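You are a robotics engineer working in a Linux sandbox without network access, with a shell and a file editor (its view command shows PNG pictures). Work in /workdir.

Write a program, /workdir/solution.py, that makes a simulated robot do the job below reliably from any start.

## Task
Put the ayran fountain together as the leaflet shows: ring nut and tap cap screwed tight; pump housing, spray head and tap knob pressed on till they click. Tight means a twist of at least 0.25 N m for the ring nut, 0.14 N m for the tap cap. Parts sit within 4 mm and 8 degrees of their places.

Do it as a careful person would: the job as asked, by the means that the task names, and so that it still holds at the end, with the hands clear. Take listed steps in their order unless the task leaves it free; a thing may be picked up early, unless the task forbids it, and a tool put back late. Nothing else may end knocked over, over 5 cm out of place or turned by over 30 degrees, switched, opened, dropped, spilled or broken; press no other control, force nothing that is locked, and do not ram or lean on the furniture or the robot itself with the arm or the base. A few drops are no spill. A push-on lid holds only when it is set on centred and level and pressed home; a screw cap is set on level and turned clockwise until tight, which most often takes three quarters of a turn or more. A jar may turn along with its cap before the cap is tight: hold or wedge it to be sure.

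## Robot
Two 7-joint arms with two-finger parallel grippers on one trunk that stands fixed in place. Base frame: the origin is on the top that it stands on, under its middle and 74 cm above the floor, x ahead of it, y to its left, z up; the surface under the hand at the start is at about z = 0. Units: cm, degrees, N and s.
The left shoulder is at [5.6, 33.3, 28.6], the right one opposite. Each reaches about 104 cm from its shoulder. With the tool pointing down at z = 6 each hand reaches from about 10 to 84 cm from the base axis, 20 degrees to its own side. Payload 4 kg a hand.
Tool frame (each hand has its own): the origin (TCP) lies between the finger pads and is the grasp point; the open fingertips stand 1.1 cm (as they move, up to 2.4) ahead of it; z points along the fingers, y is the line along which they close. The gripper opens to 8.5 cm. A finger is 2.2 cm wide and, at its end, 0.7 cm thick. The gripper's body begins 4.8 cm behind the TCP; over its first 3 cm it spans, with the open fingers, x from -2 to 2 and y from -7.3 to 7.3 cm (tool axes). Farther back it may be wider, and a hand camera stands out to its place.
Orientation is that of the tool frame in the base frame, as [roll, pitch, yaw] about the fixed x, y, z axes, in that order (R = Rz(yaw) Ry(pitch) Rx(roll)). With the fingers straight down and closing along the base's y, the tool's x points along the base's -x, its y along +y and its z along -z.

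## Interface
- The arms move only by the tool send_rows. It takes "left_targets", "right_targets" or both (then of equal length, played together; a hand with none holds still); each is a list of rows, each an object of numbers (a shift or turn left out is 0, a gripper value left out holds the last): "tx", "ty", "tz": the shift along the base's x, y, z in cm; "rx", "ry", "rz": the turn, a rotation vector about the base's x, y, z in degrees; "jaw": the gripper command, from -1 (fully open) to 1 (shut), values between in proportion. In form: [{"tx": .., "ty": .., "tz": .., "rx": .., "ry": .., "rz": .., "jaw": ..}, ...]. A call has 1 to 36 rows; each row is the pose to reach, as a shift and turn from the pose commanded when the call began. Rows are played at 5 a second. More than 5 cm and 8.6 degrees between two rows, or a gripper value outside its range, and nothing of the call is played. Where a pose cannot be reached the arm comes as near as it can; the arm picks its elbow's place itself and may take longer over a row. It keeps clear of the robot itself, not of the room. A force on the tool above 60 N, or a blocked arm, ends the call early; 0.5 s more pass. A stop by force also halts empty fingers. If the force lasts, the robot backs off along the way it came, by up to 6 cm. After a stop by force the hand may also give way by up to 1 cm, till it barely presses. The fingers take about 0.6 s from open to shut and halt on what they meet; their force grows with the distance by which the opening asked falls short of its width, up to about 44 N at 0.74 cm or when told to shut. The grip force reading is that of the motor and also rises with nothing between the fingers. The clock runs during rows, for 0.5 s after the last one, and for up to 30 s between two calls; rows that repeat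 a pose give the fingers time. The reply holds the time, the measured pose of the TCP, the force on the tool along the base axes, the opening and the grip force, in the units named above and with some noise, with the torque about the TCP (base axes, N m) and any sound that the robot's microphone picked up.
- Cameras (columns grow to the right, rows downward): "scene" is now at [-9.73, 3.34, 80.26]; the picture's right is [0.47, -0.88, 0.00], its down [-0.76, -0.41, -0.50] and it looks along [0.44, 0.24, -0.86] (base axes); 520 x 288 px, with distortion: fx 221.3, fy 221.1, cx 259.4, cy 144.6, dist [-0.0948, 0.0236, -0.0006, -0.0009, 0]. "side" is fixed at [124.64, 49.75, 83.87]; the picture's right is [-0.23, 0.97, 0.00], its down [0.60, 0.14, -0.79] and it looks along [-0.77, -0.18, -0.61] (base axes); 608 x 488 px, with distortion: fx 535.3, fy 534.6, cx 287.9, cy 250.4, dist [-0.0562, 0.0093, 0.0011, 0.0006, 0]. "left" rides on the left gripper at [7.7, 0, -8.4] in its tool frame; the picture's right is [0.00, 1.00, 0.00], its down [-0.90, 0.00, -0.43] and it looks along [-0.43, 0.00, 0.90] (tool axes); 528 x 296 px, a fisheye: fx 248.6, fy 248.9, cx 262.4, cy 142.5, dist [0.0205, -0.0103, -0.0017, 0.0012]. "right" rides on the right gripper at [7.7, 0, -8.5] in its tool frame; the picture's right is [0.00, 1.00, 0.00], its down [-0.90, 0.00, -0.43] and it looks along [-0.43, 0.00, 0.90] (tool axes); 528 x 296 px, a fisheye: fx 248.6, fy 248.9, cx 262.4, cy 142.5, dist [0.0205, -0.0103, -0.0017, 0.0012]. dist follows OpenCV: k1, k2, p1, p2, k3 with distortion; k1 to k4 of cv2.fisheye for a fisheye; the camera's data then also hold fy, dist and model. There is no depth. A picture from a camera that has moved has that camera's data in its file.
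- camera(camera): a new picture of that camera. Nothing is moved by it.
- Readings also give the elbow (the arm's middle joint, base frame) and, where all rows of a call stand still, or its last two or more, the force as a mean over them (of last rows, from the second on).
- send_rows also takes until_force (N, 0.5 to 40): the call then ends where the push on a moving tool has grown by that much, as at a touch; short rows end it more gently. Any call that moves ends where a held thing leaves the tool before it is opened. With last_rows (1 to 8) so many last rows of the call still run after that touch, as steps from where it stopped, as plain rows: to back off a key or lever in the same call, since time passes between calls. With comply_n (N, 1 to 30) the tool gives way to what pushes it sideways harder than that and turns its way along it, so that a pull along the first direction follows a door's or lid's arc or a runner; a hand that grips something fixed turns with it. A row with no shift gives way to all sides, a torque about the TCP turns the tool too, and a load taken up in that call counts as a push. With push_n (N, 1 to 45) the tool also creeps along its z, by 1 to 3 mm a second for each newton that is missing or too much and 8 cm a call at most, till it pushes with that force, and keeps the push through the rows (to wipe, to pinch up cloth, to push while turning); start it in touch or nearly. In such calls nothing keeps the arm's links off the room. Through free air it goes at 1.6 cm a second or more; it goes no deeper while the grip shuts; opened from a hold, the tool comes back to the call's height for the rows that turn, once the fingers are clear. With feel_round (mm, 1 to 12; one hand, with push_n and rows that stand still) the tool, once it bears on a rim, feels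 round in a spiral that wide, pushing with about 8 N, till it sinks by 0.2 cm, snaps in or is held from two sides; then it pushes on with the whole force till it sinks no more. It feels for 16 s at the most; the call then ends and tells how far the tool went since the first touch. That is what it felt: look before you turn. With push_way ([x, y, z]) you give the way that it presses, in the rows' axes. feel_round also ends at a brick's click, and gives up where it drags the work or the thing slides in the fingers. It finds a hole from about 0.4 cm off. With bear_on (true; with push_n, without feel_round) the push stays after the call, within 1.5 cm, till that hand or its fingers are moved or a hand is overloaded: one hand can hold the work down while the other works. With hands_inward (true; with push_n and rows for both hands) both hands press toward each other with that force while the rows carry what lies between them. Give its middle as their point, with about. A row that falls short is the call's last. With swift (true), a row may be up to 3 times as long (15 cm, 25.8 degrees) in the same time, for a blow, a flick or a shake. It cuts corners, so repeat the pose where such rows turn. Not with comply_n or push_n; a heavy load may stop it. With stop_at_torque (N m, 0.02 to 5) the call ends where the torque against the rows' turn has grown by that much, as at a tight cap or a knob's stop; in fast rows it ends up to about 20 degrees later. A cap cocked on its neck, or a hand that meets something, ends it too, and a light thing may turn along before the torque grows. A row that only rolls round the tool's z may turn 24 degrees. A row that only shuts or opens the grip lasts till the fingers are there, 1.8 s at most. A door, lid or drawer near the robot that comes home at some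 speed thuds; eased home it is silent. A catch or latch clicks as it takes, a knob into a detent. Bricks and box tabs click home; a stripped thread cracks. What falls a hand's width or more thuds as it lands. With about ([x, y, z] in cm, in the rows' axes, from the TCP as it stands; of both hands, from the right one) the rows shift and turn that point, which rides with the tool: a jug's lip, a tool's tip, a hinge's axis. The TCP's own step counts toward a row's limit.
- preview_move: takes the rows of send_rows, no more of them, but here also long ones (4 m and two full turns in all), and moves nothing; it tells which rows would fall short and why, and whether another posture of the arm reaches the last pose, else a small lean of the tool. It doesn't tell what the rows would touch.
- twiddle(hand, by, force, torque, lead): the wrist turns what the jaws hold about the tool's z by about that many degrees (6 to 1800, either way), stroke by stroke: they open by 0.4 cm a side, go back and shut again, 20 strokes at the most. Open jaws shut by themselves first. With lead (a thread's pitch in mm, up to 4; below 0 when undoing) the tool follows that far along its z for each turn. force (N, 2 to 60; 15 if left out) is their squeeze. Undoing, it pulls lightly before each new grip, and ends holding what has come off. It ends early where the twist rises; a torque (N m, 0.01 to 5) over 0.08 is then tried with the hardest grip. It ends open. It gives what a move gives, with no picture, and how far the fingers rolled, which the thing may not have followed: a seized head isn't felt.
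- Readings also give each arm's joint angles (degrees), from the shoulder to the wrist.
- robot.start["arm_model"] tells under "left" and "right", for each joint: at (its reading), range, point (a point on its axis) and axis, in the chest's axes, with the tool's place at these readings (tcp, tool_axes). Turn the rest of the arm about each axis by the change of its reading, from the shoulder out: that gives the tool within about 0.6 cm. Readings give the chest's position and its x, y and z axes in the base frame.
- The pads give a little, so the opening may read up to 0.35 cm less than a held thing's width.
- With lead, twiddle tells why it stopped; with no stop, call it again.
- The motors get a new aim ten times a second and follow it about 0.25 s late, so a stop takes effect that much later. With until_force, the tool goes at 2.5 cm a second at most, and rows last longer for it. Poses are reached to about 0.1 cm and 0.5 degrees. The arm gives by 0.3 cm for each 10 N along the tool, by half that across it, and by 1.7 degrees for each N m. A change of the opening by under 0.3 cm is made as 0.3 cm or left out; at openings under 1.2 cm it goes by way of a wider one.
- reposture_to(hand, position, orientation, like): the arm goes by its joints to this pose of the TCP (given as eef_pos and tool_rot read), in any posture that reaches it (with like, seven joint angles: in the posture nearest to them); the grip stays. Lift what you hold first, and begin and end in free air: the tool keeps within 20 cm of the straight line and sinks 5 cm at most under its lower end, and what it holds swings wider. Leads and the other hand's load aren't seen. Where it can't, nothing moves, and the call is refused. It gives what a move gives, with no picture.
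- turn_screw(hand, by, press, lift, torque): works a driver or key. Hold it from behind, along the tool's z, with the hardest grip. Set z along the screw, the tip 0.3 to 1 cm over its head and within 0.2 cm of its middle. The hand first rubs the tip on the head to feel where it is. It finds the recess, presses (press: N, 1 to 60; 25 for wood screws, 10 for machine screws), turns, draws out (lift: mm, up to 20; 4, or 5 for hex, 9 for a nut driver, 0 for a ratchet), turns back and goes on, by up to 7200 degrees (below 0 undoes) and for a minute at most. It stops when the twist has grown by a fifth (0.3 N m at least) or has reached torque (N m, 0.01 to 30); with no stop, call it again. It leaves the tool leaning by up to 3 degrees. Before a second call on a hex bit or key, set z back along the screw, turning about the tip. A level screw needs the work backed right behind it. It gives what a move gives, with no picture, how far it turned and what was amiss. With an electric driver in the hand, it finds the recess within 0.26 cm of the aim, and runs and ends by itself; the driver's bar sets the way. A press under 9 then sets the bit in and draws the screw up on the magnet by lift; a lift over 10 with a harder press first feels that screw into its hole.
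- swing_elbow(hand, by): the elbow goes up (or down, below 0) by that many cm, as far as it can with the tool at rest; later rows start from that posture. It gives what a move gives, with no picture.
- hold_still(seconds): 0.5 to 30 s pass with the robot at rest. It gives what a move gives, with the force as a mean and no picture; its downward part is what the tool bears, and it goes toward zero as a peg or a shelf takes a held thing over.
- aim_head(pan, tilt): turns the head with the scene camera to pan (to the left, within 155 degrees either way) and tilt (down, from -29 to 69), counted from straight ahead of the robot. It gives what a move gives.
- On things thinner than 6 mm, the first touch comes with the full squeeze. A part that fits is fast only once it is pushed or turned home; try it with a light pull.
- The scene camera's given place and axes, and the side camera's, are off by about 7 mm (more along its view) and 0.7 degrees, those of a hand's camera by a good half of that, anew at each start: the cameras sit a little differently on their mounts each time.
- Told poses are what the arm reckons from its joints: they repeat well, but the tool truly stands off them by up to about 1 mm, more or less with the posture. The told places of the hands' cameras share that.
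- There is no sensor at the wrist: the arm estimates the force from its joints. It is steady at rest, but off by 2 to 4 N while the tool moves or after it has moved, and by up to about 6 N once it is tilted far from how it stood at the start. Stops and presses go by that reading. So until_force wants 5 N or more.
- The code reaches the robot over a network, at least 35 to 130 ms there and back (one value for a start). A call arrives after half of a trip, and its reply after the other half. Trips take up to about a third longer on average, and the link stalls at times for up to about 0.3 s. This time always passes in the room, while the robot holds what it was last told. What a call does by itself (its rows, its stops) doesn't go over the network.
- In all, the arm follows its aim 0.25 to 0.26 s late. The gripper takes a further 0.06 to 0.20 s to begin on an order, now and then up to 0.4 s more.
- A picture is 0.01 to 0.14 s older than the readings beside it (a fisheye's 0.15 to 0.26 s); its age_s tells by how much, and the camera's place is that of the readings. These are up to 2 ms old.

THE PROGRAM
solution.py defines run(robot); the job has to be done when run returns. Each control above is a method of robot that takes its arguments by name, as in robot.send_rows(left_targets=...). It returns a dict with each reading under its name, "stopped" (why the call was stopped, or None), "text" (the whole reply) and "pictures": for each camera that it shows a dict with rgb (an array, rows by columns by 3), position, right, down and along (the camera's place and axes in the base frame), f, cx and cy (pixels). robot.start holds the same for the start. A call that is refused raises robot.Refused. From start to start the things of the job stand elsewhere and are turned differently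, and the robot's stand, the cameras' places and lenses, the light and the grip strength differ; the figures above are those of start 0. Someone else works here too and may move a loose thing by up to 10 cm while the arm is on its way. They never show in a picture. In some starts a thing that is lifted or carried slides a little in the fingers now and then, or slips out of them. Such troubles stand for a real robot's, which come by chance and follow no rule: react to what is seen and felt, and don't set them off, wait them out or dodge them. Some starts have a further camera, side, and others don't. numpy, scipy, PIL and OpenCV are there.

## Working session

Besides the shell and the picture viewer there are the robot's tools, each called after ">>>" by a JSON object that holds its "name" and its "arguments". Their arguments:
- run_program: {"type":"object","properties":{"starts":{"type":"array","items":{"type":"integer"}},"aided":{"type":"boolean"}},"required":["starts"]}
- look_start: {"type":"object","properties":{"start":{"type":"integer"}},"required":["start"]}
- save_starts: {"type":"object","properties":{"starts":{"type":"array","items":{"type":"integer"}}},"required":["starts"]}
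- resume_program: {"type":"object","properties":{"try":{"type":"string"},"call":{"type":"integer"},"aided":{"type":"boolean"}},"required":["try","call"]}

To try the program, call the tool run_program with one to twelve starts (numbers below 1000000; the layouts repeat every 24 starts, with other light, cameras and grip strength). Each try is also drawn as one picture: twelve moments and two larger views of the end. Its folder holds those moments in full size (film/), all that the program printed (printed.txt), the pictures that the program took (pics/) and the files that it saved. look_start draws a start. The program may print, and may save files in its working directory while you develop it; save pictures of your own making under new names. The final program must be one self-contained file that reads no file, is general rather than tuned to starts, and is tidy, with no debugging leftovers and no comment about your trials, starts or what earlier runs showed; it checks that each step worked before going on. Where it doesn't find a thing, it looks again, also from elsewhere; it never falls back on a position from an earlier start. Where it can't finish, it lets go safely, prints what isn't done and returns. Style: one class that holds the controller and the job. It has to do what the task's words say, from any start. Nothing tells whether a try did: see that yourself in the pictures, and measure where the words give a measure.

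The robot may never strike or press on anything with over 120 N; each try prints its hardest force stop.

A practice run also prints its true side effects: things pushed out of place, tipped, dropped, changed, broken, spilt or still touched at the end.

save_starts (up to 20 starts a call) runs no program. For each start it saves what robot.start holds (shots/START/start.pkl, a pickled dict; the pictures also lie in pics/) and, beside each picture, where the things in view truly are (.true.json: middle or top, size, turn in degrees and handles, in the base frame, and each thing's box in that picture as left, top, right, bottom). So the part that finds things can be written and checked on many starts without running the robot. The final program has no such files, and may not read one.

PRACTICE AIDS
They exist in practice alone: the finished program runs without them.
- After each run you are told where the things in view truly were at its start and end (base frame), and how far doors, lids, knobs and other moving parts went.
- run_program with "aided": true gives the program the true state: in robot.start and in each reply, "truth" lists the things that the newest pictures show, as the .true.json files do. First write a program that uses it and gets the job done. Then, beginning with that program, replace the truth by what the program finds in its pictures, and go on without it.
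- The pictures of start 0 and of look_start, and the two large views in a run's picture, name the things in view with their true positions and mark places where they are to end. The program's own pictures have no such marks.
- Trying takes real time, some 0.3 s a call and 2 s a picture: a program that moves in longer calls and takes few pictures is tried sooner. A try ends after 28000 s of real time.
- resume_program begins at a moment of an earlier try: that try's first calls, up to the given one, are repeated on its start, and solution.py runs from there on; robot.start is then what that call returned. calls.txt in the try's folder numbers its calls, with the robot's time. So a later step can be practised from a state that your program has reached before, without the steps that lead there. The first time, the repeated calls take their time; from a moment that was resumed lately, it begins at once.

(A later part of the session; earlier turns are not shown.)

```bash
cd /workdir && cat src/a_head.py
```

```text
"""Puts the ayran fountain together, guided by the camera on the left hand.

Lengths are in cm, angles in degrees. A pose is a 4 x 4 matrix. A thing's own frame has its origin
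in the middle of its foot, z up and x the way it faces. A hand's frame has its origin at the TCP,
z up along the arm and its camera towards -x. A stance is a pose as [x, y, z, yaw, pitch, roll].
"""
from collections import namedtuple
from functools import cache
from itertools import chain, islice, product
from types import SimpleNamespace

import cv2
import numpy as np
from scipy.optimize import least_squares
from scipy.spatial.transform import Rotation

UP = np.array([0.0, 0.0, 1.0])
SIDES = {'left': 1, 'right': -1}
SHOULDER, UPPER_ARM, FOREARM, WRIST = np.array([6.0, 33.0, 28.6]), 42.1, 31.4, 30.95
WIDE, FINGER = 8.5, 2.2
PARKED = (48, -30, 44), -120  # where the right hand waits
CLEAR, CARRY = 15.0, 7.5  # how high an empty hand and a held part cross the table, in case something has been moved
ATTEMPTS = 8

# Shapes are made of upright solids. "edges" names the lines that a picture shows of a solid:
# t and b the edges of its top and bottom, r its rims and s its sides where they are part of the
# shape's contour; with f they count only from afar.
Solid = namedtuple('Solid', 'z0 z1 r0 r1 wall x y half_x half_y edges')


def drum(z0, z1, r0, r1=None, wall=0.0, at=(0.0, 0.0), edges='trs'):
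    return Solid(z0, z1, r0, r0 if r1 is None else r1, wall, *at, 0.0, 0.0, edges)


def box(z0, z1, size, wall=0.0, at=(0.0, 0.0), edges='t'):
    return Solid(z0, z1, 0.0, 0.0, wall, *at, size[0] / 2, size[1] / 2, edges)


TAP = TRAY_SEAT = 14.8
SHAPES = {
    'fountain': [box(0, 1.2, (28, 19), at=(4.5, 0)), box(1.2, 2.0, (6.6, 10), wall=0.4, at=(TRAY_SEAT, 0), edges=''),
                 box(11.5, 13, (3.8, 3), at=(10.5, 0), edges=''), box(13, 16.55, (1.3, 3), at=(11.75, 0), edges=''),
                 drum(1.2, 13.2, 8.9, edges=''), drum(13.2, 13.6, 7.36, edges='t'), drum(13.2, 14.25, 8.57, wall=1.21, edges='t'),
                 drum(13.5, 16.6, 2.3, edges=''), drum(16.6, 16.85, 2.3, 2.1, edges='t'), drum(16.85, 18.7, 0.3, edges='')],
    'block': [*[drum(2.6, 2.7, 0.95, at=(0, y), edges='t') for y in (-2.8, 2.8)], box(0, 2.7, (5, 11))],
    'tray': [box(0, 0.3, (5.6, 9), edges='b'), box(0, 2.2, (5.6, 9), wall=0.3)],
    'grid': [box(0, 0.4, (4.5, 7.3), edges='tf'), box(0, 0.4, (4.5, 8.1), edges='b'),
             *[box(0, 2, (4.5, 0.4), at=(0, y), edges='ts') for y in (-3.85, 3.85)]],
    'gasket': [drum(0, 0.75, 2.88, wall=0.43)],
    'basin': [drum(0, 0.15, 7.5, wall=5.05, edges='t'), box(0.5, 2, (5.5, 1.4), at=(11, 0), edges=''),
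              *[box(4.6, 5.6, (3.9, 2.6), at=(0, y)) for y in (-11.5, 11.5)],
              drum(0, 5.7, 1.2, wall=0.47, at=(TAP, 0)), drum(0, 6, 7.7, 10.65, wall=0.38, edges='t')],
    'nut': [drum(0, 1.45, 2.9, wall=0.51)],
    'impeller': [drum(0, 0.3, 1.9, edges='tbrs'), drum(0.3, 1.65, 0.72, wall=0.42, edges='t')],
    'housing': [drum(0, 3.0, 2.7, wall=0.45, edges='brs'), drum(2.6, 3.0, 2.7, edges='t'), drum(3.0, 5.25, 1.25, wall=0.42)],
    'riser': [drum(3.6, 4.0, 1.3), drum(0, 10.5, 0.8, wall=0.2)],
    'dish': [drum(0, 0.3, 3.3, edges='t'), drum(0, 1.4, 3.4, 4.58, wall=0.3), drum(0.3, 3.35, 1.3, wall=0.48)],
    'head': [drum(0, 1.2, 1.2, wall=0.37, edges='brs'), drum(1.2, 1.95, 2.0, edges='tbrs'), drum(1.95, 2.7, 2.0, 0.8, edges='rs')],
    'piston': [drum(0, 3.2, 0.7), drum(3.2, 8.2, 0.4)],
    'cap': [drum(0, 1.55, 1.59, wall=0.33, edges='brs'), drum(1.25, 1.55, 1.59, wall=1.13, edges='tb')],
    'knob': [drum(0, 1.8, 1.15, 1.2, wall=0.68, edges='brs'), drum(1.8, 2.1, 1.2, 1.0, edges='rs'), drum(2.1, 2.4, 1.0, 0.6, edges='rs')],
}
ROBOT = [drum(0, 12, 5), drum(12, 80, 2.5), *[drum(*size, at=(6, y)) for size in ((0, 22, 5.2), (22, 36, 7)) for y in (-33, 33)]]
LEAFLET = [Solid(0, 27, 10, 0, 0, -45, 65, 30, 25, '')]  # the room kept free for it behind the hindmost part
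# After how many degrees a thing looks the same again, and the step in which its turn is searched for.
TURNS = {'fountain': (360, 3), 'basin': (360, 4), 'block': (180, 6), 'tray': (180, 6), 'grid': (180, 6)}

# A thing seen from above: a ring of its colour at a height, from "hole" to "inner", and none of it beyond "outer".
Blot = namedtuple('Blot', 'colour height hole inner outer')
BLOTS = {
    'fountain': Blot('dark', 14.2, 7.4, 8.5, 9.0), 'basin': Blot('copper', 4.0, 0, 9.0, 11.5),
    'block': Blot('wood', 2.0, 0, 2.6, 6.2), 'tray': Blot('blue', 1.2, 0, 2.8, 5.3),
    'dish': Blot('copper', 1.0, 0, 4.0, 5.0), 'gasket': Blot('red', 0.4, 2.3, 3.0, 3.3),
    'impeller': Blot('blue', 0.5, 0, 1.7, 2.3), 'housing': Blot('white', 2.8, 0, 2.3, 3.6),
    'cap': Blot('gold', 1.0, 0, 1.5, 2.0), 'head': Blot('gold', 1.7, 0, 1.8, 2.4),
    'nut': Blot('dark', 0.75, 2.2, 3.0, 3.4), 'knob': Blot('dark', 1.2, 0, 1.1, 1.7),
    'grid': Blot('striped', 0.4, 0, 2.2, 4.9), 'riser': Blot('shiny', 1.2, 0, 1.5, 5.5), 'piston': Blot('white', 0.7, 0, 1.2, 4.4),
}
HUES = {'red': (4, 14), 'copper': (45, 8), 'wood': (62, 6), 'gold': (84, 12), 'blue': (225, 20)}

# How a part is taken: the fingertips' height over its foot, how far off its middle they pinch a wall,
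# the opening beforehand, the width then held, and how far the hand may lean.
Grip = namedtuple('Grip', 'height aside opening width lean')
GRIPS = {
    'tray': Grip(1.5, 4.35, 1.8, 0.3, 25), 'grid': Grip(0.9, 3.87, 1.8, 0.4, 25), 'gasket': Grip(0.2, 2.54, 2.0, 0.65, 0),
    'basin': Grip(3.4, 11.9, 6.0, 4.0, 0), 'nut': Grip(0.35, 0, 7.2, 5.88, 16), 'impeller': Grip(0.03, 0, 5.2, 3.77, 24),
    'housing': Grip(3.2, 0, 4.2, 2.47, 25), 'riser': Grip(7.6, 0, 3.2, 1.61, 40), 'dish': Grip(1.3, 0, 4.0, 2.57, 30),
    'head': Grip(0.7, 0, 5.4, 4.0, 40), 'piston': Grip(6.0, 0, 2.4, 0.84, 40), 'cap': Grip(0.3, 0, 4.6, 3.19, 0),
    'knob': Grip(0.4, 0, 3.8, 2.4, 15),
}
# The leaflet's steps: what a part goes onto, and its foot's height where it meets that, where the hand
# leaves it, and where it is home. Fingertips that far apart then feel for it at that height over its foot.
Step = namedtuple('Step', 'onto entry rest home apart felt')
STEPS = {
    'tray': Step('fountain', 2.0, 1.2, 1.2, None, None), 'grid': Step('tray', 3.4, 2.6, 2.6, None, None),
    'gasket': Step('fountain', 16.85, 16.65, 13.5, 5.0, 0.75), 'basin': Step('fountain', 18.7, 14.3, 14.3, None, None),
    'nut': Step('fountain', 16.85, 15.3, 14.7, 5.0, 1.5), 'impeller': Step('fountain', 18.7, 16.9, 16.9, 1.0, 1.65),
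    'housing': Step('fountain', 18.7, 16.45, 16.3, 3.2, 3.0), 'riser': Step('housing', 21.55, 19.35, 19.35, 0.5, 10.5),
    'dish': Step('riser', 29.85, 23.35, 23.35, 2.0, 3.35), 'head': Step('riser', 29.85, 29.3, 28.6, 0.5, 2.7),
    'piston': Step('basin', 20.05, 19.7, 14.9, 0.0, 8.15), 'cap': Step('piston', 23.05, 19.4, 18.9, 1.6, 1.6),
    'knob': Step('piston', 23.05, 22.05, 21.9, 0.0, 2.35),
}
# A part that has fallen: the tilts at which it rests by itself, and where along it it is pinched, with its width there.
Fall = namedtuple('Fall', 'rests pinches')
FALLS = {
    'tray': Fall((0, 90, 180), {1.1: 5.6}), 'grid': Fall((0, 90, 180), {0.6: 4.55}), 'gasket': Fall((0,), {}),
    'nut': Fall((0, 90, 180), {0.75: 5.88}), 'impeller': Fall((0, 103, 180), {0.4: 3.77}), 'dish': Fall((0,), {2.4: 2.57}),
    'housing': Fall((0, 90, 180), {1.5: 5.4, 4.4: 2.47}), 'head': Fall((0, 90, 180), {1.5: 4.0}),
    'riser': Fall((0, 94, 180), dict.fromkeys((1.5, 5.8, 7.0, 8.2, 9.4), 1.61)), 'cap': Fall((0, 90, 180), {0.8: 3.19}),
    'piston': Fall((0, 90), {1.5: 1.4, 4.9: 0.84, 6.0: 0.84, 7.2: 0.84}), 'knob': Fall((0, 90, 180), {1.0: 2.4}),
}
DECKS = {'fountain': (7.4, 13.5), 'basin': (9.0, 14.7)}  # radius and height of the floor on which a part may land
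RODS = ('riser', 'piston')  # they come standing in the drying block
AHEAD = {'tray': TRAY_SEAT, 'piston': TAP}  # how far ahead of the middle of what it goes onto a part sits
GUIDED = ('basin', 'nut', 'impeller', 'riser', 'dish')  # nothing can stop them in the last cm before they rest
SCREWS = {'nut': (0.5, 30, 1.0), 'cap': (0.3, 25, 1.67)}  # twist in N m, squeeze in N, pitch in mm
CLICKS = ('housing', 'head', 'knob')
PUSHES, CLICK_PUSHES = (12, 14, 20, 30, 40), (25, 33, 40, 40)

# Rounds of [x, y, yaw] from which the left hand looks over the table.
SURVEYS = (((35, 76, -90), (35, 48, -90), (35, 22, -90), (35, -10, -90), (35, -8, -270), (35, 18, -270), (35, 44, -270), (35, 62, -270)),
           ((24, 78, -180), (42, 70, -180), (50, 45, -180), (30, 50, -180), (48, 15, -180), (24, 8, -180), (30, -14, -180)))
CELL = 0.4
TABLE = np.stack(np.meshgrid(np.arange(-6, 66, CELL), np.arange(-46, 100, CELL), [0.0]), -1)[:, :, 0]


def heading(angle):
    angle = np.radians(angle)
    return np.stack([np.cos(angle), np.sin(angle), 0 * angle], -1)


def pose(position=(0, 0, 0), yaw=0.0, pitch=0.0, roll=0.0):
    """A pose, or a stack of them where any of the arguments is a list."""
    turns = np.stack(np.broadcast_arrays(yaw, pitch, roll), -1)
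    result = np.tile(np.eye(4), np.broadcast_shapes(turns.shape[:-1], np.shape(position)[:-1]) + (1, 1))
    result[..., :3, :3] = Rotation.from_euler('ZYX', turns, degrees=True).as_matrix()
    result[..., :3, 3] = position
    return result


HOLES = pose([(0, 2.8, 0.5), (0, -2.8, 0.5)])  # where rods stand in the drying block


def angles(frame):
    return Rotation.from_matrix(frame[:3, :3]).as_euler('ZYX', degrees=True)


def into_base(frame, points):
    return np.asarray(points) @ frame[:3, :3].T + frame[:3, 3]


def into_frame(frame, points):
    return (np.asarray(points) - frame[:3, 3]) @ frame[:3, :3]


def spread_over(frames, points):
    """Points of a frame, in the base frame, for each of a stack of its poses."""
    return points @ frames[:, :3, :3].transpose(0, 2, 1) + frames[:, None, :3, 3]


def tip_reach(width):
    """How far the fingertips stand ahead of the TCP at this opening."""
    return np.sqrt(5.75 ** 2 - (width / 2 - 0.565) ** 2) - 3.3


def hand_spheres(width):
    """Rows of [x, y, z, radius] that cover a hand at this opening."""
    tip, pad = -tip_reach(width), width / 2
    finger = [(x, pad + 0.35, tip + z, 0.38) for x in (-0.75, 0, 0.75) for z in (0.38, 1.0, 1.6, 2.2)]
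    finger += [(x, pad + 0.9, tip + z, 0.45) for x in (-0.4, 0.4) for z in (1.1, 2.0)]
    finger += [(x, pad + y, tip + z, r) for x in (-0.6, 0.6) for y, z, r in ((0.6, 3.1, 0.65), (1.0, 4.0, 0.9))]
    finger += [(x, y, z, r) for x in (-0.7, 0.7)
               for y, z, r in ((pad + 1.9, tip + 5.3, 1.3), (pad / 2 + 3.6, tip / 2 + 6.4, 1.4), (5.4, 8.2, 1.5))]
    body = [(0, y, 7.2, 2.4) for y in (-2, 2)] + [(0, 0, 11.5, 4.2), (-8.3, 0, 9.7, 2), (-6, 0, 13, 2.5), (3.5, 0, 10.3, 2.4)]
    body += [(0, 0, z, 4.8) for z in (15, 19, 23, 27, 31)]
    return np.array(finger + [(x, -y, z, r) for x, y, z, r in finger] + body)


def gap(solids, points):
    """Distance from points, in a shape's own frame, to that shape; below 0 inside it."""
    nearest = np.full(points.shape[:-1], np.inf)
    for s in solids:
        x, y, z = abs(points[..., 0] - s.x) - s.half_x, abs(points[..., 1] - s.y) - s.half_y, points[..., 2]
        side = np.hypot(np.maximum(x, 0), np.maximum(y, 0)) + np.minimum(np.maximum(x, y), 0)
        side -= np.interp(z, (s.z0, s.z1), (s.r0, s.r1))
        if s.wall:
            side = np.maximum(side, -side - s.wall)
        over = np.maximum(s.z0 - z, z - s.z1)
        nearest = np.minimum(nearest, np.hypot(np.maximum(side, 0), np.maximum(over, 0)) + np.minimum(np.maximum(side, over), 0))
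    return nearest


def line(start, end, spacing):
    """Rows of [point, tangent] along a straight edge."""
    step = np.subtract(end, start)
    length = np.linalg.norm(step)
    count = max(int(length / spacing), 1)
    return np.c_[start + np.outer((np.arange(count) + 0.5) / count, step), np.tile(step / length, (count, 1))]


def corners(s, z, inset=0.0):
    return [s.x, s.y, z] + np.array([(1, 1, 0), (-1, 1, 0), (-1, -1, 0), (1, -1, 0)]) * [s.half_x - inset, s.half_y - inset, 0]


def rim(s, z, inset, spacing):
    """Rows of [point, tangent] round a solid at a height, that far inside its skin."""
    if s.half_x:
        ends = corners(s, z, inset)
        return np.vstack([line(ends[i - 1], ends[i], spacing) for i in range(4)])
    radius = np.interp(z, (s.z0, s.z1), (s.r0, s.r1)) - inset
    turn = np.linspace(0, 360, int(np.clip(2 * np.pi * radius / spacing, 12, 96)), endpoint=False)
    return np.c_[[s.x, s.y, z] + radius * heading(turn), heading(turn + 90)]


def sides(s, eye):
    """The ends of the upright lines along which an eye may see a solid end."""
    if s.half_x:
        return zip(corners(s, s.z0), corners(s, s.z1))
    away = eye[:2] - (s.x, s.y)
    grazing = (s.r0 - (s.r0 - s.r1) / (s.z1 - s.z0) * (eye[2] - s.z0)) / (np.linalg.norm(away) + 1e-6)
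    if abs(grazing) >= 1:
        return []
    outward = heading(np.degrees(np.arctan2(away[1], away[0]) + np.arccos(grazing) * np.array([-1, 1])))
    return zip([s.x, s.y, s.z0] + s.r0 * outward, [s.x, s.y, s.z1] + s.r1 * outward)


def outline(solids, eye, spacing):
    """Rows of [point, tangent] along the edges that an eye sees of a shape, in its own frame."""
    creases, contours = [np.empty((0, 6))], [np.empty((0, 6))]
    for s in solids:
        if 'f' in s.edges and spacing < 0.4:
            continue
        underside = 'b' in s.edges and eye[2] < s.z0
        for inset in {0.0, s.wall}:
            if 't' in s.edges:
                creases.append(rim(s, s.z1, inset, spacing))
            if underside:
                creases.append(rim(s, s.z0, inset, spacing))
            if 'r' in s.edges:
                contours += [rim(s, z, inset, spacing) for z in [s.z0] * (not underside) + [s.z1] * ('t' not in s.edges)]
        if 's' in s.edges:
            contours += [line(foot, top, 1.5 * spacing) for foot, top in sides(s, eye)]
    creases, contours = np.vstack(creases), np.vstack(contours)
    contours = contours[unhidden(solids, contours[:, :3], 2 * contours[:, :3] - eye)]
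    edges = np.vstack([creases, contours])
    return edges[unhidden(solids, edges[:, :3], eye)]


def unhidden(solids, points, eye, steps=np.linspace(0.25, 4.5, 36) ** 2):
    """Whether the sight from each point to the eye is free of a shape at these distances."""
    rays = eye - points
    rays = rays / np.linalg.norm(rays, axis=-1, keepdims=True)
    return gap(solids, points[:, None] + rays[:, None] * steps[:, None]).min(-1) > -0.012


@cache
def skin(name):
    """Points spread over a thing's outside."""
    return np.vstack([rim(s, z, 0, 2.5)[:, :3] for s in SHAPES[name] for z in np.linspace(s.z0, s.z1, 2 + int((s.z1 - s.z0) / 3))])


@cache
def resting(name, tilt):
    """The pose of a thing that lies at this tilt on the table, with its middle over the origin and its top towards x."""
    frame = pose(pitch=tilt) @ pose(yaw=90)
    return pose((-middle_of(name, frame)[0], 0, -into_base(frame, skin(name))[:, 2].min())) @ frame


def rests_of(name):
    """The tilts at which a thing can rest on the table by itself."""
    return FALLS[name].rests if name in FALLS else (0,)


def tilt_of(frame):
    return np.degrees(np.arccos(np.clip(frame[2, 2], -1, 1)))


def top_of(name, frame):
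    return into_base(frame, skin(name))[:, 2].max()


def apart(frame, other):
    return np.linalg.norm((frame - other)[:3, 3])


def middle_of(name, frame):
    return into_base(frame, top_of(name, np.eye(4)) / 2 * UP)


def eased(name, frame):
    """A leaning thing's pose once it is turned a little more upright about the highest point of its foot."""
    foot = into_base(frame, skin(name)[skin(name)[:, 2] == 0])
    hinge = pose(foot[foot[:, 2].argmax()], np.degrees(np.arctan2(frame[1, 2], frame[0, 2])))
    return hinge @ pose(pitch=-min(tilt_of(frame), 16)) @ np.linalg.inv(hinge) @ frame


def alike(name, frame, other):
    """Whether two poses of a thing are much the same, apart from a turn about its own z."""
    return np.linalg.norm(middle_of(name, frame) - middle_of(name, other)) < 0.45 and frame[:3, 2] @ other[:3, 2] > np.cos(np.radians(6))


def tip_height(hands, opening, width):
    """How high the fingertips' lowest corner comes at poses of a hand that closes from an opening to a width."""
    ends = [(x, y, -tip_reach(width)) for x in (-FINGER / 2, FINGER / 2) for y in (-opening / 2 - 0.6, opening / 2 + 0.6)]
    return hands[..., 2, 3] + (hands[..., 2, :3] @ np.transpose(ends)).min(-1)


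def righting_holds(name, tilt, aim, leans=(-30, -20, -10, 0, 5, 9, 13, 20, 30)):
    """The grips, and a hand's poses in a fallen part's frame, with which it can be taken at one tilt and left at another."""
    rests = resting(name, tilt), resting(name, aim)
    if name == 'gasket':  # it squashes, so its wall is pinched, from above or from outside
        grip = Grip(0.38, 2.6, 1.8, 0.85, 0)
        for roll, way in product((0, -70, -80, -90), (0, 180)):
            yield grip, pose((0, grip.aside, grip.height), roll=roll) @ pose((tip_reach(grip.width) - 0.35) * UP, way)
    for (place, width), way, lean in product(FALLS[name].pinches.items(), (1, -1), leans):
        grip, pinch, reach = Grip(place, 0, width + 1.5, width, lean), place * UP, tip_reach(width)
        hand = pose(into_base(rests[0], pinch), 90 - 90 * way, lean + way * (tilt - aim) / 2)
        hold = np.linalg.inv(rests[0]) @ hand @ pose((reach - 0.9) * UP)
        for rest in rests:
            hold = pose(max(0.15 - tip_height(rest @ hold, grip.opening, width), 0) * rest[2, :3]) @ hold
        spheres = hand_spheres(grip.opening)
        if into_frame(hold, pinch)[2] > -reach and min(gap(SHAPES[name], into_base(hold, spheres[:, :3])) - spheres[:, 3]) > 0:
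            yield grip, hold


def joints(hands, side):
    """The arm's joint angles, with the elbow up, at poses of its hand."""
    sign = SIDES[side]
    x, y, z = (hands[..., :3, 3] + WRIST * hands[..., :3, 2] - SHOULDER * [1, sign, 1]).T
    bend = np.arccos(np.clip((x * x + y * y + z * z - UPPER_ARM ** 2 - FOREARM ** 2) / (2 * UPPER_ARM * FOREARM), -1, 1))
    lift = np.arctan2(np.hypot(x, y), z) - np.arctan2(FOREARM * np.sin(bend), UPPER_ARM + FOREARM * np.cos(bend))
    swing, lift, bend = np.degrees([np.arctan2(y, x), lift, bend])
    wrist = np.linalg.inv(pose(yaw=swing, pitch=lift + bend)) @ hands @ pose(pitch=180)
    roll, tilt, twist = Rotation.from_matrix(wrist[..., :3, :3]).as_euler('ZYZ', degrees=True).T
    return np.stack([-sign * swing, lift, 0 * lift, bend, sign * roll, tilt, sign * (twist % 360 - 180)], -1)


def upper_arm(hands, side):
    """The way from the shoulder to the elbow, with the elbow up, at poses of a hand."""
    swing, lift = joints(hands, side).T[:2]
    return UPPER_ARM * pose(yaw=-SIDES[side] * swing, pitch=lift)[..., :3, 2]


def strain(hands, side):
    """How far poses of a hand take its arm towards the joints' limits, or its elbow behind the robot; 0 where it is at ease."""
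    swing, lift, _, bend, roll, tilt, twist = joints(hands, side).T
    elbow = SHOULDER[0] + UPPER_ARM * np.sin(np.radians(lift)) * np.where(lift < 0, 1, np.cos(np.radians(swing)))
    beyond = np.array([abs(swing) - 115, 25 - bend, bend - 136, abs(roll) - 100, 20 - tilt, tilt - 106, abs(twist) - 145, -4 - elbow])
    return (np.maximum(beyond / 6, 0) ** 2).sum(0)


def stance(hand, side, arm=None):
    """A hand's pose as a stance whose yaw tells how far the wrist is wound."""
    arm = joints(hand, side) if arm is None else arm
    yaw, pitch, roll = angles(hand)
    wound = -SIDES[side] * (arm[0] + arm[6]) - 180
    return np.r_[hand[:3, 3], yaw + 360 * round((wound - yaw) / 360), pitch, roll]


def backed(place, distance):
    """A stance drawn back along its own z."""
    return place + np.r_[distance * pose((0, 0, 0), *place[3:])[:3, 2], 0, 0, 0]


def arc(start, end, bulge, side):
    """Stances along which the wrist swings round the shoulder, farther out by a share on the way."""
    shares = np.linspace(0, 1, 25)
    places = start + np.outer(shares, end - start)
    wrists = places[:, :3] + WRIST * pose((0, 0, 0), *places[:, 3:].T)[:, :3, 2] - SHOULDER * [1, SIDES[side], 1]
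    straight = wrists[:, 0] + 1j * wrists[:, 1]
    detour = straight[0] * (straight[-1] / straight[0]) ** shares * (1 + bulge * np.sin(np.pi * shares)) - straight
    places[:, :2] += np.c_[detour.real, detour.imag]
    return places


def paced(legs, step):
    """Poses along legs of stances, no more than step cm and 8 degrees apart."""
    places = []
    for leg in map(np.array, legs):
        change = abs(np.diff(leg, axis=0))
        effort = np.maximum(np.linalg.norm(change[:, :3], axis=1) / step, np.hypot(change[:, 3] + change[:, 5], change[:, 4]) / 8)
        effort = np.r_[0, np.cumsum(effort + 1e-9)]
        marks = np.linspace(0, effort[-1], 1 + int(np.ceil(effort[-1])))[1:]
        places.append(np.transpose([np.interp(marks, effort, column) for column in leg.T]))
    places = np.vstack(places)
    return pose(places[:, :3], *places[:, 3:].T)


def sample(image, pixels):
    pixels = pixels.astype(np.float32)
    return cv2.remap(image, pixels[..., 0], pixels[..., 1], cv2.INTER_LINEAR)


def ramp(value, zero, one):
    return np.clip((value - zero) / (one - zero), 0, 1)
```

```bash
cd /workdir && cat src/b_class.py src/e_motion.py src/g_run.py && sed -n 1,290p src/f_job.py
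```

```text
class FountainJob:
    """The controller and the job. A step that fails raises a RuntimeError that says what went wrong."""

    def __init__(self, robot):
        self.robot = robot
        self.now = robot.start    # the latest readings
        self.heard = ''           # the sounds since the last part was taken
        self.mount = np.eye(4)    # how the left camera sits off its told place
        self.table = np.zeros(3)  # the table's colour, as in a view's light
        self.things = {}          # name: pose, of all that is not in the hand
        self.homes = []           # the points of the table at which things stood at the start
        self.hindmost = 0.0       # the x of the hindmost of those, or of a part that has strayed behind them
        self.placed = []          # the parts that are on the fountain
        self.held = None          # the gripped part: name, grip, the pose it came from, the hands' poses there, its pose in the left hand
        self.dice = np.random.default_rng(0)  # varies the choice among equally good grips on a fallen part
        self.unsure = False       # whether something has gone wrong since things were last seen


    # ------------------------------------------------------------------ moving

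    def call(self, control, **arguments):
        reply = getattr(self.robot, control)(**arguments)
        self.now = {**self.now, **reply}
        self.heard += str(reply.get('heard', ''))
        if 'left the tool' in (reply['stopped'] or ''):
            raise RuntimeError('it slipped out of the fingers')
        return reply

    def hand(self, side='left'):
        return pose(self.now[f'{side}_eef_pos'], *self.now[f'{side}_tool_rot'][::-1]) @ pose(pitch=180)

    def here(self, side='left'):
        return stance(self.hand(side), side, self.now[f'{side}_joint angles'])

    def look(self):
        picture = self.call('camera', camera='left')['pictures']['left']
        return self.view_of(picture, self.hand(), self.now['left_width'])

    @staticmethod
    def rows(start, frames, width=None):
        turns = Rotation.from_matrix(frames[:, :3, :3] @ start[:3, :3].T).as_rotvec(degrees=True)
        jaw = {} if width is None else {'jaw': 1 - 2 * width / WIDE}
        return [dict(zip(('tx', 'ty', 'tz', 'rx', 'ry', 'rz'), row), **jaw)
                for row in np.c_[frames[:, :3, 3] - start[:3, 3], turns].tolist()]

    def follow(self, frames, side='left', width=None, touch=None):
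        """Takes a hand through poses. With touch (N) it stops at that push and returns True."""
        options, size = ({'until_force': touch}, 36) if touch else ({}, 20 if max(map(tilt_of, frames)) < 20 else 7)
        frames = frames if touch else np.concatenate([frames, frames[[-1, -1]]])
        for piece in np.array_split(frames, -(-len(frames) // size)):
            stopped = self.call('send_rows', **{f'{side}_targets': self.rows(self.hand(side), piece, width)}, **options)['stopped']
            if stopped and touch:
                return True
            if stopped or apart(self.hand(side), piece[-1]) > 1.5:
                raise RuntimeError(f'the {side} hand did not get where it was sent')
            if self.now[f'{side}_elbow'][2] < (SHOULDER + upper_arm(piece[-1], side))[2] - 2:  # it sinks as a leaning hand turns
                self.call('swing_elbow', hand=side, by=30)
        return False

    def glide(self, goal, step=2.0, side='left', **options):
        """Moves a hand in a straight line, by step cm a row."""
        return self.follow(paced([[self.here(side), stance(goal, side)]], step), side, **options)

    def set_jaws(self, width, sides=('left',), by_way_of=()):
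        rows = [{'jaw': float(np.clip(1 - 2 * opening / WIDE, -1, 1))} for opening in (*by_way_of, *[width] * 4)]
        self.call('send_rows', **{f'{side}_targets': rows for side in sides})

    def gaps(self, hands, spheres, skip=()):
        """For each pose of a hand, the distance from each of its spheres to what stands around."""
        points = spread_over(hands, spheres[:, :3])
        table = np.where(spheres[:, 3] > 0.5, points[..., 2], np.inf)  # fingertips and loads may come down to it
        return np.min([self.room(points, skip), gap(LEAFLET, points - [self.hindmost, 0, 0]), table], 0) - spheres[:, 3]

    @staticmethod
    def bulk(width, name=None, grasp=None):
        """The spheres that cover a hand and the part that it holds."""
        load = into_base(grasp, skin(name)) if name else np.empty((0, 3))
        return np.vstack([hand_spheres(width), np.c_[load, np.zeros(len(load))]])

    def burden(self, hands, side):
        """How hard poses of a hand are on its arm: near the joints' limits, or with the upper arm close over the riser."""
        if 'riser' not in self.placed:
            return strain(hands, side)
        top = into_base(self.things['riser'], 12 * UP) - SHOULDER * [1, SIDES[side], 1]
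        return strain(hands, side) + np.maximum(10 - np.linalg.norm(np.cross(top, upper_arm(hands, side)), axis=-1) / UPPER_ARM, 0) ** 2

    def awkwardness(self, hands, spheres, side='left', skip=(), backs=(0, 3, 7, 12)):
        """How hard each pose is to come to along the hand's z, for what stands around and for the joints."""
        crowding = [np.exp(-self.gaps(hands @ pose(back * UP), spheres, skip) / 0.35).sum(1) for back in backs]
        burdens = [self.burden(hands @ pose(back * UP), side) for back in (0, backs[-1])]
        return np.sum(crowding + burdens, 0) + (joints(hands, side)[:, 6] / 400) ** 2

    def travel(self, goal, side='left', width=None):
        """Takes a hand to a pose by the shortest way that keeps well clear of everything."""
        start, end = self.here(side), stance(goal, side)
        spheres = self.bulk(max(width or 0, self.now[f'{side}_width']), *(self.held.name, self.held.grasp) if self.held else ())
        far, height, ways = np.linalg.norm((end - start)[:2]) > 6, CARRY if self.held else CLEAR, []
        for leave, arrive, bulge in product((0, 4, 9, 15, 22, 30), (0, 4, 9, 15, 22, 30), (-0.1, 0, 0.35)):
            middle = arc(backed(start, leave), backed(end, arrive), bulge, side)
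            legs = [[start, middle[0]]] * (leave > 0) + [middle] + [[middle[-1], end]] * (arrive > 0)
            lows = [into_base(pose(place[:3], *place[3:]), spheres[:, :3])[:, 2].min() for place in middle[[0, -1]]]
            hands = paced(legs, 1.5)
            ways.append((len(hands) + 3 * far * np.maximum(height - np.array(lows), 0).sum(), hands, legs))
        best, best_cost = None, np.inf
        for cost, hands, legs in sorted(ways, key=lambda way: way[0]):
            if cost >= best_cost:
                break
            cost += (100 * np.exp(-self.gaps(hands, spheres).min(1) / 0.6) + 5 * self.burden(hands, side)).sum()
            if cost < best_cost:
                best, best_cost = legs, cost
        self.note('travel', side, end.round(1), 'cost', round(best_cost), 'gap', self.gaps(paced(best, 1.5), spheres).min().round(1))
        tight = self.gaps(paced(best, 1.5), spheres).min() < 0
        if self.follow(paced(best, 3.0 if self.held else 4.5), side, width, touch=15 if tight else None):
            raise RuntimeError(f'the {side} hand met something on its way')
        if abs(self.now[f'{side}_joint angles'][2]) > 20 and self.gaps(goal[None], spheres).min() > 3:
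            self.raise_elbow(goal, side)

    def raise_elbow(self, goal, side):
        """Brings the elbow, which drifts aside on long ways, back up."""
        try:
            self.call('reposture_to', hand=side, position=goal[:3, 3].tolist(), like=joints(goal, side).tolist(),
                      orientation=angles(goal @ pose(pitch=180))[::-1].tolist())
        except self.robot.Refused:
            return
        self.glide(goal, side=side)

    def look_from(self, goal, width=None):
        self.travel(goal, width=width)
        return self.look()

    def tour(self, hands):
        """The views from those of these poses that the left hand can take with ease."""
        easy = self.awkwardness(np.array(hands), hand_spheres(WIDE), backs=(0,)) < 2
        return [self.look_from(hand, WIDE) for hand in np.array(hands)[easy]]

    def overlook(self, points):
        """The views from high over the table at these rows of [x, y, yaw]."""
        return self.tour([pose((x, y, 36), yaw) for x, y, yaw in points])


def run(robot):
    FountainJob(robot).run()

    # ------------------------------------------------------------------ getting the lie of the table

    def survey(self):
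        """Finds the fountain, the camera's seat on the hand, and all the parts."""
        self.travel(pose(*PARKED), 'right')
        views, missing = [], [name for name in BLOTS if name not in RODS]
        for points in SURVEYS:
            views += self.overlook(points)
            self.learn_table_colour(views)
            if 'fountain' in missing and not self.find(['fountain'], views):
                self.circle_fountain(views)
                missing.remove('fountain')
            missing = self.find(missing, views)
            if not missing:
                break
        if 'fountain' in missing:
            raise RuntimeError('the fountain is nowhere to be seen')
        self.homes = np.array([frame[:3, 3] for name, frame in self.things.items() if name not in RODS])

    def circle_fountain(self, views):
        around = ((1, 3, 26, -270), (9, 0, 28, -270), (5, -6, 25, -180), (2, 8, 33, -180), (9, -2, 27, -90), (1, -4, 29, -90))
        close = self.tour([pose(self.things['fountain'][:3, 3] + place[:3], place[3]) for place in around])
        views = close + self.best_views('fountain', self.things['fountain'], views, 2)
        self.calibrate(views)
        ways = [self.settle('fountain', self.things['fountain'] @ pose(yaw=yaw), close[::2]) for yaw in (0, 90, 180, 270)]
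        self.things['fountain'] = max(ways, key=lambda way: way[1])[0]  # its plate is nearly square with its drum
        support = self.calibrate(views)
        self.note('calibrated', support)
        if support < 0.55:
            self.mount = np.eye(4)
            raise RuntimeError('the fountain is not where it seemed to be')

    def find_again(self, name):
        """Looks for a thing that may have moved or fallen: first around where it was, then all over the table."""
        last, views, tried = self.ground(middle_of(name, self.things.get(name, self.things['fountain']))), [], []
        for points in ([(*(last + 6 * heading(yaw))[:2], yaw) for yaw in (-90, -270)], *SURVEYS):
            views += self.overlook(points)
            standing = [pose(last)] * (name in RODS)  # a standing rod hardly shows from high up
            at_block = 'block' in self.things and gap(SHAPES['block'], into_frame(self.things['block'], last)) < 2
            if standing and (at_block or tried) and not self.find(['block'], views):
                standing = [self.things[name]]
            for guess in chain(standing, islice(self.search(name, views, last, tried), 2)):
                if self.inspect(name, guess):
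                    self.hindmost = min(self.hindmost, middle_of(name, self.things[name])[0] + 2)
                    return
                tried.append(middle_of(name, guess))
        raise RuntimeError(f'the {name} is nowhere to be seen')

    def close_views(self, name):
        """Looks at a thing from up to three sides, from where least hides it."""
        frame, view, chosen = self.things[name], self.look(), []
        yaws, backs, heights = np.array(list(product(range(-330, -29, 30), (0, 6, 12), (8, 14, 22)))).T
        hands = pose((*middle_of(name, frame)[:2], top_of(name, frame)), yaws) @ pose(np.c_[-backs, 0 * backs, heights])
        outlooks = [SimpleNamespace(**{**vars(view), 'camera': hand @ np.linalg.inv(view.hand) @ view.camera}) for hand in hands]
        worths = np.array([self.in_sight(outlook, name, into_base(frame, skin(name)) + UP / 2).mean() for outlook in outlooks])
        worths -= (backs + heights + abs(yaws + 180) / 30) / 100 + self.awkwardness(hands, hand_spheres(WIDE), backs=(0,))
        while len(chosen) < 3 and worths.max() > 0:
            chosen.append(worths.argmax())
            worths -= ramp(abs((yaws - yaws[chosen[-1]] + 180) % 360 - 180), 90, 0)
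        return [self.look_from(hands[index], WIDE) for index in sorted(chosen, reverse=True)]

    def inspect(self, name, guess):
        """Looks closely at what may be a thing, tells whether it is that, and if so notes how it stands or lies."""
        before, rests = dict(self.things), rests_of(name)
        spot = guess[:3, 3] if tilt_of(guess) < 1 else self.ground(middle_of(name, guess))
        self.enter(name, guess)
        views = self.close_views(name)
        if len(views) < 2:
            frame, support = guess, 0.0
        elif name in RODS:
            frame, support = max(self.lie(name, spot, views, rests[::2], True), self.lay(name, self.ground(spot), views), key=lambda fit: fit[1])
        elif name in FALLS:
            frame, support = self.lie(name, spot, views, {*rests, *range(20, min(rests[-1] + 61, 180), 20)}, True)
            support *= self.plausible(name, frame, views)
        else:
            frame, support = self.lie(name, spot, views, rests)
        self.note('inspected', name, frame, support)
        self.enter(name, frame)
        found = support > (0.72 if self.near_leaflet(middle_of(name, frame)) else 0.56)
        if not found:
            self.things = before
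        return found

    def fountain_stays(self, view):
        """Whether a view shows the fountain where it was, or too little of it to tell."""
        name = self.landmark()
        if len(self.edges_in(view, name, self.things[name])[0]) < 60:
            return True
        seen = self.sighted(name, self.things[name], [view], roam=0.6)
        return seen is not None and apart(seen, self.things[name]) < 0.6

    def sighted(self, name, frame, views, solids=None, roam=1.0):
        """A thing's pose near the one expected, or None if the views don't show it there."""
        seen, support = self.settle(name, frame, views, roam, solids)
        self.note('sighted', name, seen, support, (seen - frame)[:2, 3].round(2))
        return seen if support > 0.4 else None

    # ------------------------------------------------------------------ taking a part and setting it on

    def seat(self, name):
        """Where a part is to stand, at the table's height."""
        frame = self.things[STEPS[name].onto] @ pose((AHEAD.get(name, 0), 0, 0))
        return pose(frame[:3, 3] * [1, 1, 0], angles(frame)[0])

    def found_on_seat(self, name):
        """Whether a part that slipped out of the fingers over its seat has landed there. Unless it is cocked it counts as set on."""
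        expected = self.seat(name) @ pose(STEPS[name].rest * UP)
        if name not in self.things or np.linalg.norm((self.things[name] - expected)[:2, 3]) > 3:
            return False
        self.things[name] = expected
        views = self.close_views(name)
        fits = [self.refine(name, expected, views, 0.5, leaning=True)[1:]]
        if name in ('gasket', 'nut'):  # a ring may hang steeply from the boss
            fits.append(self.lie(name, self.ground(expected[:3, 3]), views, (40, 60), loose=True))
        seen, support = max(fits, key=lambda fit: fit[1])
        self.note('on seat', name, (seen - expected)[:3, 3].round(2), round(tilt_of(seen)), round(support, 2))
        if support < 0.56 or not self.plausible(name, seen, views):
            return False
        if tilt_of(seen) < 7 and np.linalg.norm((middle_of(name, seen) - expected[:3, 3])[:2]) < 0.3:
            self.placed.append(name)
        else:
            self.things[name] = seen
        return True

    def plan(self, name):
        """The easiest way to hold a part: the hand's pose in the part's frame, and the part's turns at both ends."""
        grip, step = GRIPS[name], STEPS[name]
        turns = pose(yaw=np.arange(0, 360, 180 if name in TURNS else 15))
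        spheres = np.vstack([hand_spheres(grip.opening), hand_spheres(grip.width)])
        plans, passed = [], (name, step.onto) if step.onto in RODS else (name,)
        for lean, way in product({0, grip.lean / 2, -grip.lean / 2, grip.lean, -grip.lean}, (1, -1) if grip.aside else (0,)):
            height = grip.height + FINGER / 2 * abs(np.sin(np.radians(lean)))
            hold = pose((0, way * grip.aside, height), pitch=lean) @ pose(tip_reach(grip.width) * UP)
            take = self.awkwardness(self.things[name] @ turns @ hold, spheres, skip=(name,))
            put = self.awkwardness(self.seat(name) @ pose(step.rest * UP) @ turns @ hold, spheres, skip=passed)
            plans.append((take.min() + put.min() + abs(lean) * (0.3 if grip.height < 0.5 else 0.03), hold, turns[take.argmin()], turns[put.argmin()]))
        best = min(plans, key=lambda plan: plan[0])
        self.note('plan', name, np.round([plan[0] for plan in plans], 1), angles(best[1]).round())
        return best[1:]

    def take(self, name):
        """Picks a part up, and returns the turn with which it is to be set on."""
        grip = GRIPS[name]
        top = top_of(name, np.eye(4))
        for _ in range(4):
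            self.set_right(name)
            hold, turn, final_turn = self.plan(name)
            if self.awkwardness((self.things[name] @ turn @ hold)[None], hand_spheres(grip.opening), skip=(name,)) > 25 and self.nudge(name):
                self.find_again(name)
                continue
            expected = self.things[name] @ turn
            view = self.look_from(expected @ hold @ pose((max(top + 2.5, 6.5 - expected[2, 3]) - grip.height) * UP), grip.opening)
            seen = self.sighted(name, expected, [view])
            if seen is None:
                self.find_again(name)
                continue
            self.things[name] = seen
            if apart(seen, expected) < 0.6:
                self.glide(seen @ hold @ pose((top - grip.height + 1.0) * UP))
                self.pick(name, grip, hold)
                return final_turn
        raise RuntimeError('it would not stay in sight')

    def pick(self, name, grip, hold):
        """Takes the open hand to this pose in a part's frame, grips the part and lifts it."""
        self.close_on(name, grip, {'left': self.things[name] @ hold})
        cocked = 1 < tilt_of(self.held.origin) < 60  # pulled straight up it would jam
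        if (cocked and self.carry(eased(name, self.load()), 0.2, touch=15)) or self.carry(pose(3 * UP) @ self.load(), 1.0, touch=15):
            self.let_go(self.load())
            raise RuntimeError('it is stuck')
        self.note('lifted', name)
        self.glide(self.hand() @ pose(5 * UP))

    def close_on(self, name, grip, goals):
        """Lowers open hands round a part, sees that it is still there, and grips it."""
        origin = self.things[name]
        for side, goal in goals.items():
            if self.glide(goal, 0.5, side, touch=8):
                raise RuntimeError('the fingers met something on their way to it')
            self.glide(goal, side=side)
        seen = self.sighted(name, origin, [self.look()]) if tilt_of(origin) < 1 else origin
        if seen is None or apart(seen, origin) > 0.6:
            raise RuntimeError('it is not between the fingers')
        self.set_jaws(0, goals, by_way_of=np.linspace(grip.opening, grip.width - 0.3, 5)[1:] if grip.width > 1.2 else ())
        if not all(self.grips(grip, side) for side in goals):
            raise RuntimeError('the fingers did not close on it')
        del self.things[name]
        self.heard = ''
        self.held = SimpleNamespace(name=name, grip=grip, origin=origin, goals=goals, grasp=np.linalg.inv(self.hand()) @ origin)
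        self.note('gripped', name)

    def grips(self, grip, side):
        """Whether a hand's opening is that of this grip."""
        return max(grip.width - 0.7, 0.15) < self.now[f'{side}_width'] < grip.width + 0.3

    def load(self):
        return self.hand() @ self.held.grasp

    def carry(self, goal, step=2.0, touch=None):
        """Takes the held part to a pose in a straight line. With touch (N) it stops at that push."""
        if len(self.held.goals) == 1:
            return self.glide(goal @ np.linalg.inv(self.held.grasp), step, touch=touch)
        frames = paced([[np.r_[frame[:3, 3], angles(frame)] for frame in (self.load(), goal)]], step)
        for piece in np.array_split(frames, -(-len(frames) // 34)):
            rows = self.rows(self.load(), piece if touch else np.concatenate([piece, piece[[-1, -1]]]))
            if self.call('send_rows', left_targets=rows, right_targets=rows, about=(self.load() - self.hand('right'))[:3, 3].tolist(),
                         **({'until_force': touch} if touch else {}))['stopped']:
                if not touch:
                    raise RuntimeError('the hands did not get where they were sent')
                return True
        return False

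    def hover(self, goal):
        """Brings the held part from above to a pose in free air."""
        if len(self.held.goals) == 1:
            self.travel(goal @ np.linalg.inv(self.held.grasp) @ pose(3 * UP))
        else:
            for frame in (self.load(), goal):
                self.carry(pose((STEPS['basin'].entry + 2 - frame[2, 3]) * UP) @ frame)
        self.carry(goal)
        self.note('hover', self.held.name, goal)

    def line_up(self, view):
        """Takes from one view of the held part over the fountain how the two stand to each other."""
        load = self.load()

        def placing(x, view=None):
            return pose(x[:3]) @ load @ pose((0, 0, 0), 0, *x[3:]), self.mount
        x, support = self.fit(self.held.name, [view], placing, (1, 1, 1, 10, 10), roam=0.6)
        fountain = self.sighted('fountain', self.things['fountain'], [view], roam=0.4)
        self.note('line up', x.round(2), round(support, 2))
        if fountain is None or support < 0.5:
            raise RuntimeError('it is not over its seat')
        self.held.grasp = np.linalg.inv(self.hand()) @ placing(x)[0]
        self.things['fountain'][:3, 3] = fountain[:3, 3]

    def lower(self, goal, leeway=0.3):
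        """Lowers the held part till it bears, feels round or pushes if that is too soon, and tells whether it got to the goal."""
        self.carry(pose(-0.4 * UP) @ goal, 0.2, touch=7)
        both = len(self.held.goals) == 2
        if self.load()[2, 3] > goal[2, 3] + leeway:
            self.note('feel', self.held.name, self.load()[2, 3])
            if not both and self.call('send_rows', left_targets=[{}] * 2, push_n=9, feel_round=6, push_way=[0, 0, -1])['stopped']:
                leeway = 1.0  # it is in, and may have slid in the fingers
            self.carry(pose((goal[2, 3] - 0.4 - self.load()[2, 3]) * UP) @ self.load(), 0.2, touch=18 if both else 7)
        self.note('set', self.held.name, self.load()[2, 3])
        return self.load()[2, 3] < goal[2, 3] + leeway

    def put(self, name, turn):
        """Sees that the fountain is still in its place, sets the held part on its seat and lets go of it."""
        step = STEPS[name]
        above, low = turn @ pose((step.entry + 1.5) * UP), step.entry < CLEAR
        self.hover(self.seat(name) @ (pose((3, 0, CLEAR)) @ turn if low else above))
        view = self.look()
        if name != 'basin' and not self.fountain_stays(view):
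            raise RuntimeError('the fountain has been moved')
        if low:
            self.hover(self.seat(name) @ above)
        if name == 'gasket':
            self.line_up(view)
            self.carry(self.seat(name) @ above)
            self.note('hover', name, self.seat(name) @ above)
        seat = self.seat(name) @ turn
        if not self.lower(seat @ pose(step.rest * UP), 1.0 if name in GUIDED else 0.3):
            self.carry(self.seat(name) @ above, 1.0)
            raise RuntimeError('it would not go on')
        if name == 'piston':
            self.carry(pose((step.home - 0.3 - self.load()[2, 3]) * UP) @ self.load(), 0.3, touch=32)
        self.placed.append(name)
        self.let_go(seat @ pose(min(self.load()[2, 3], step.rest) * UP))

    def let_go(self, place):
        held, self.things[self.held.name], self.held = self.held, place, None
        self.open_and_rise(held.grip.width + 1.0, held.goals)

    def open_and_rise(self, width, sides):
        self.set_jaws(width, sides)
        for side in sides:
            self.glide(self.hand(side) @ pose(5 * UP), 1.0, side, touch=15)
        if 'right' in sides:
            self.travel(pose(*PARKED), 'right')

    # ------------------------------------------------------------------ a part that has fallen over

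    def free_places(self, name, tilt):
        """Poses at which there is room to set a part down at this tilt."""
        places = np.array([pose(point, yaw) for point in self.homes for yaw in range(0, 360, 30)]) @ resting(name, tilt)
        rooms = self.room(spread_over(places, skin(name)), (name,)).min(1)
        return places[rooms >= min(4 if name in RODS else 1.5, rooms.max())]
```

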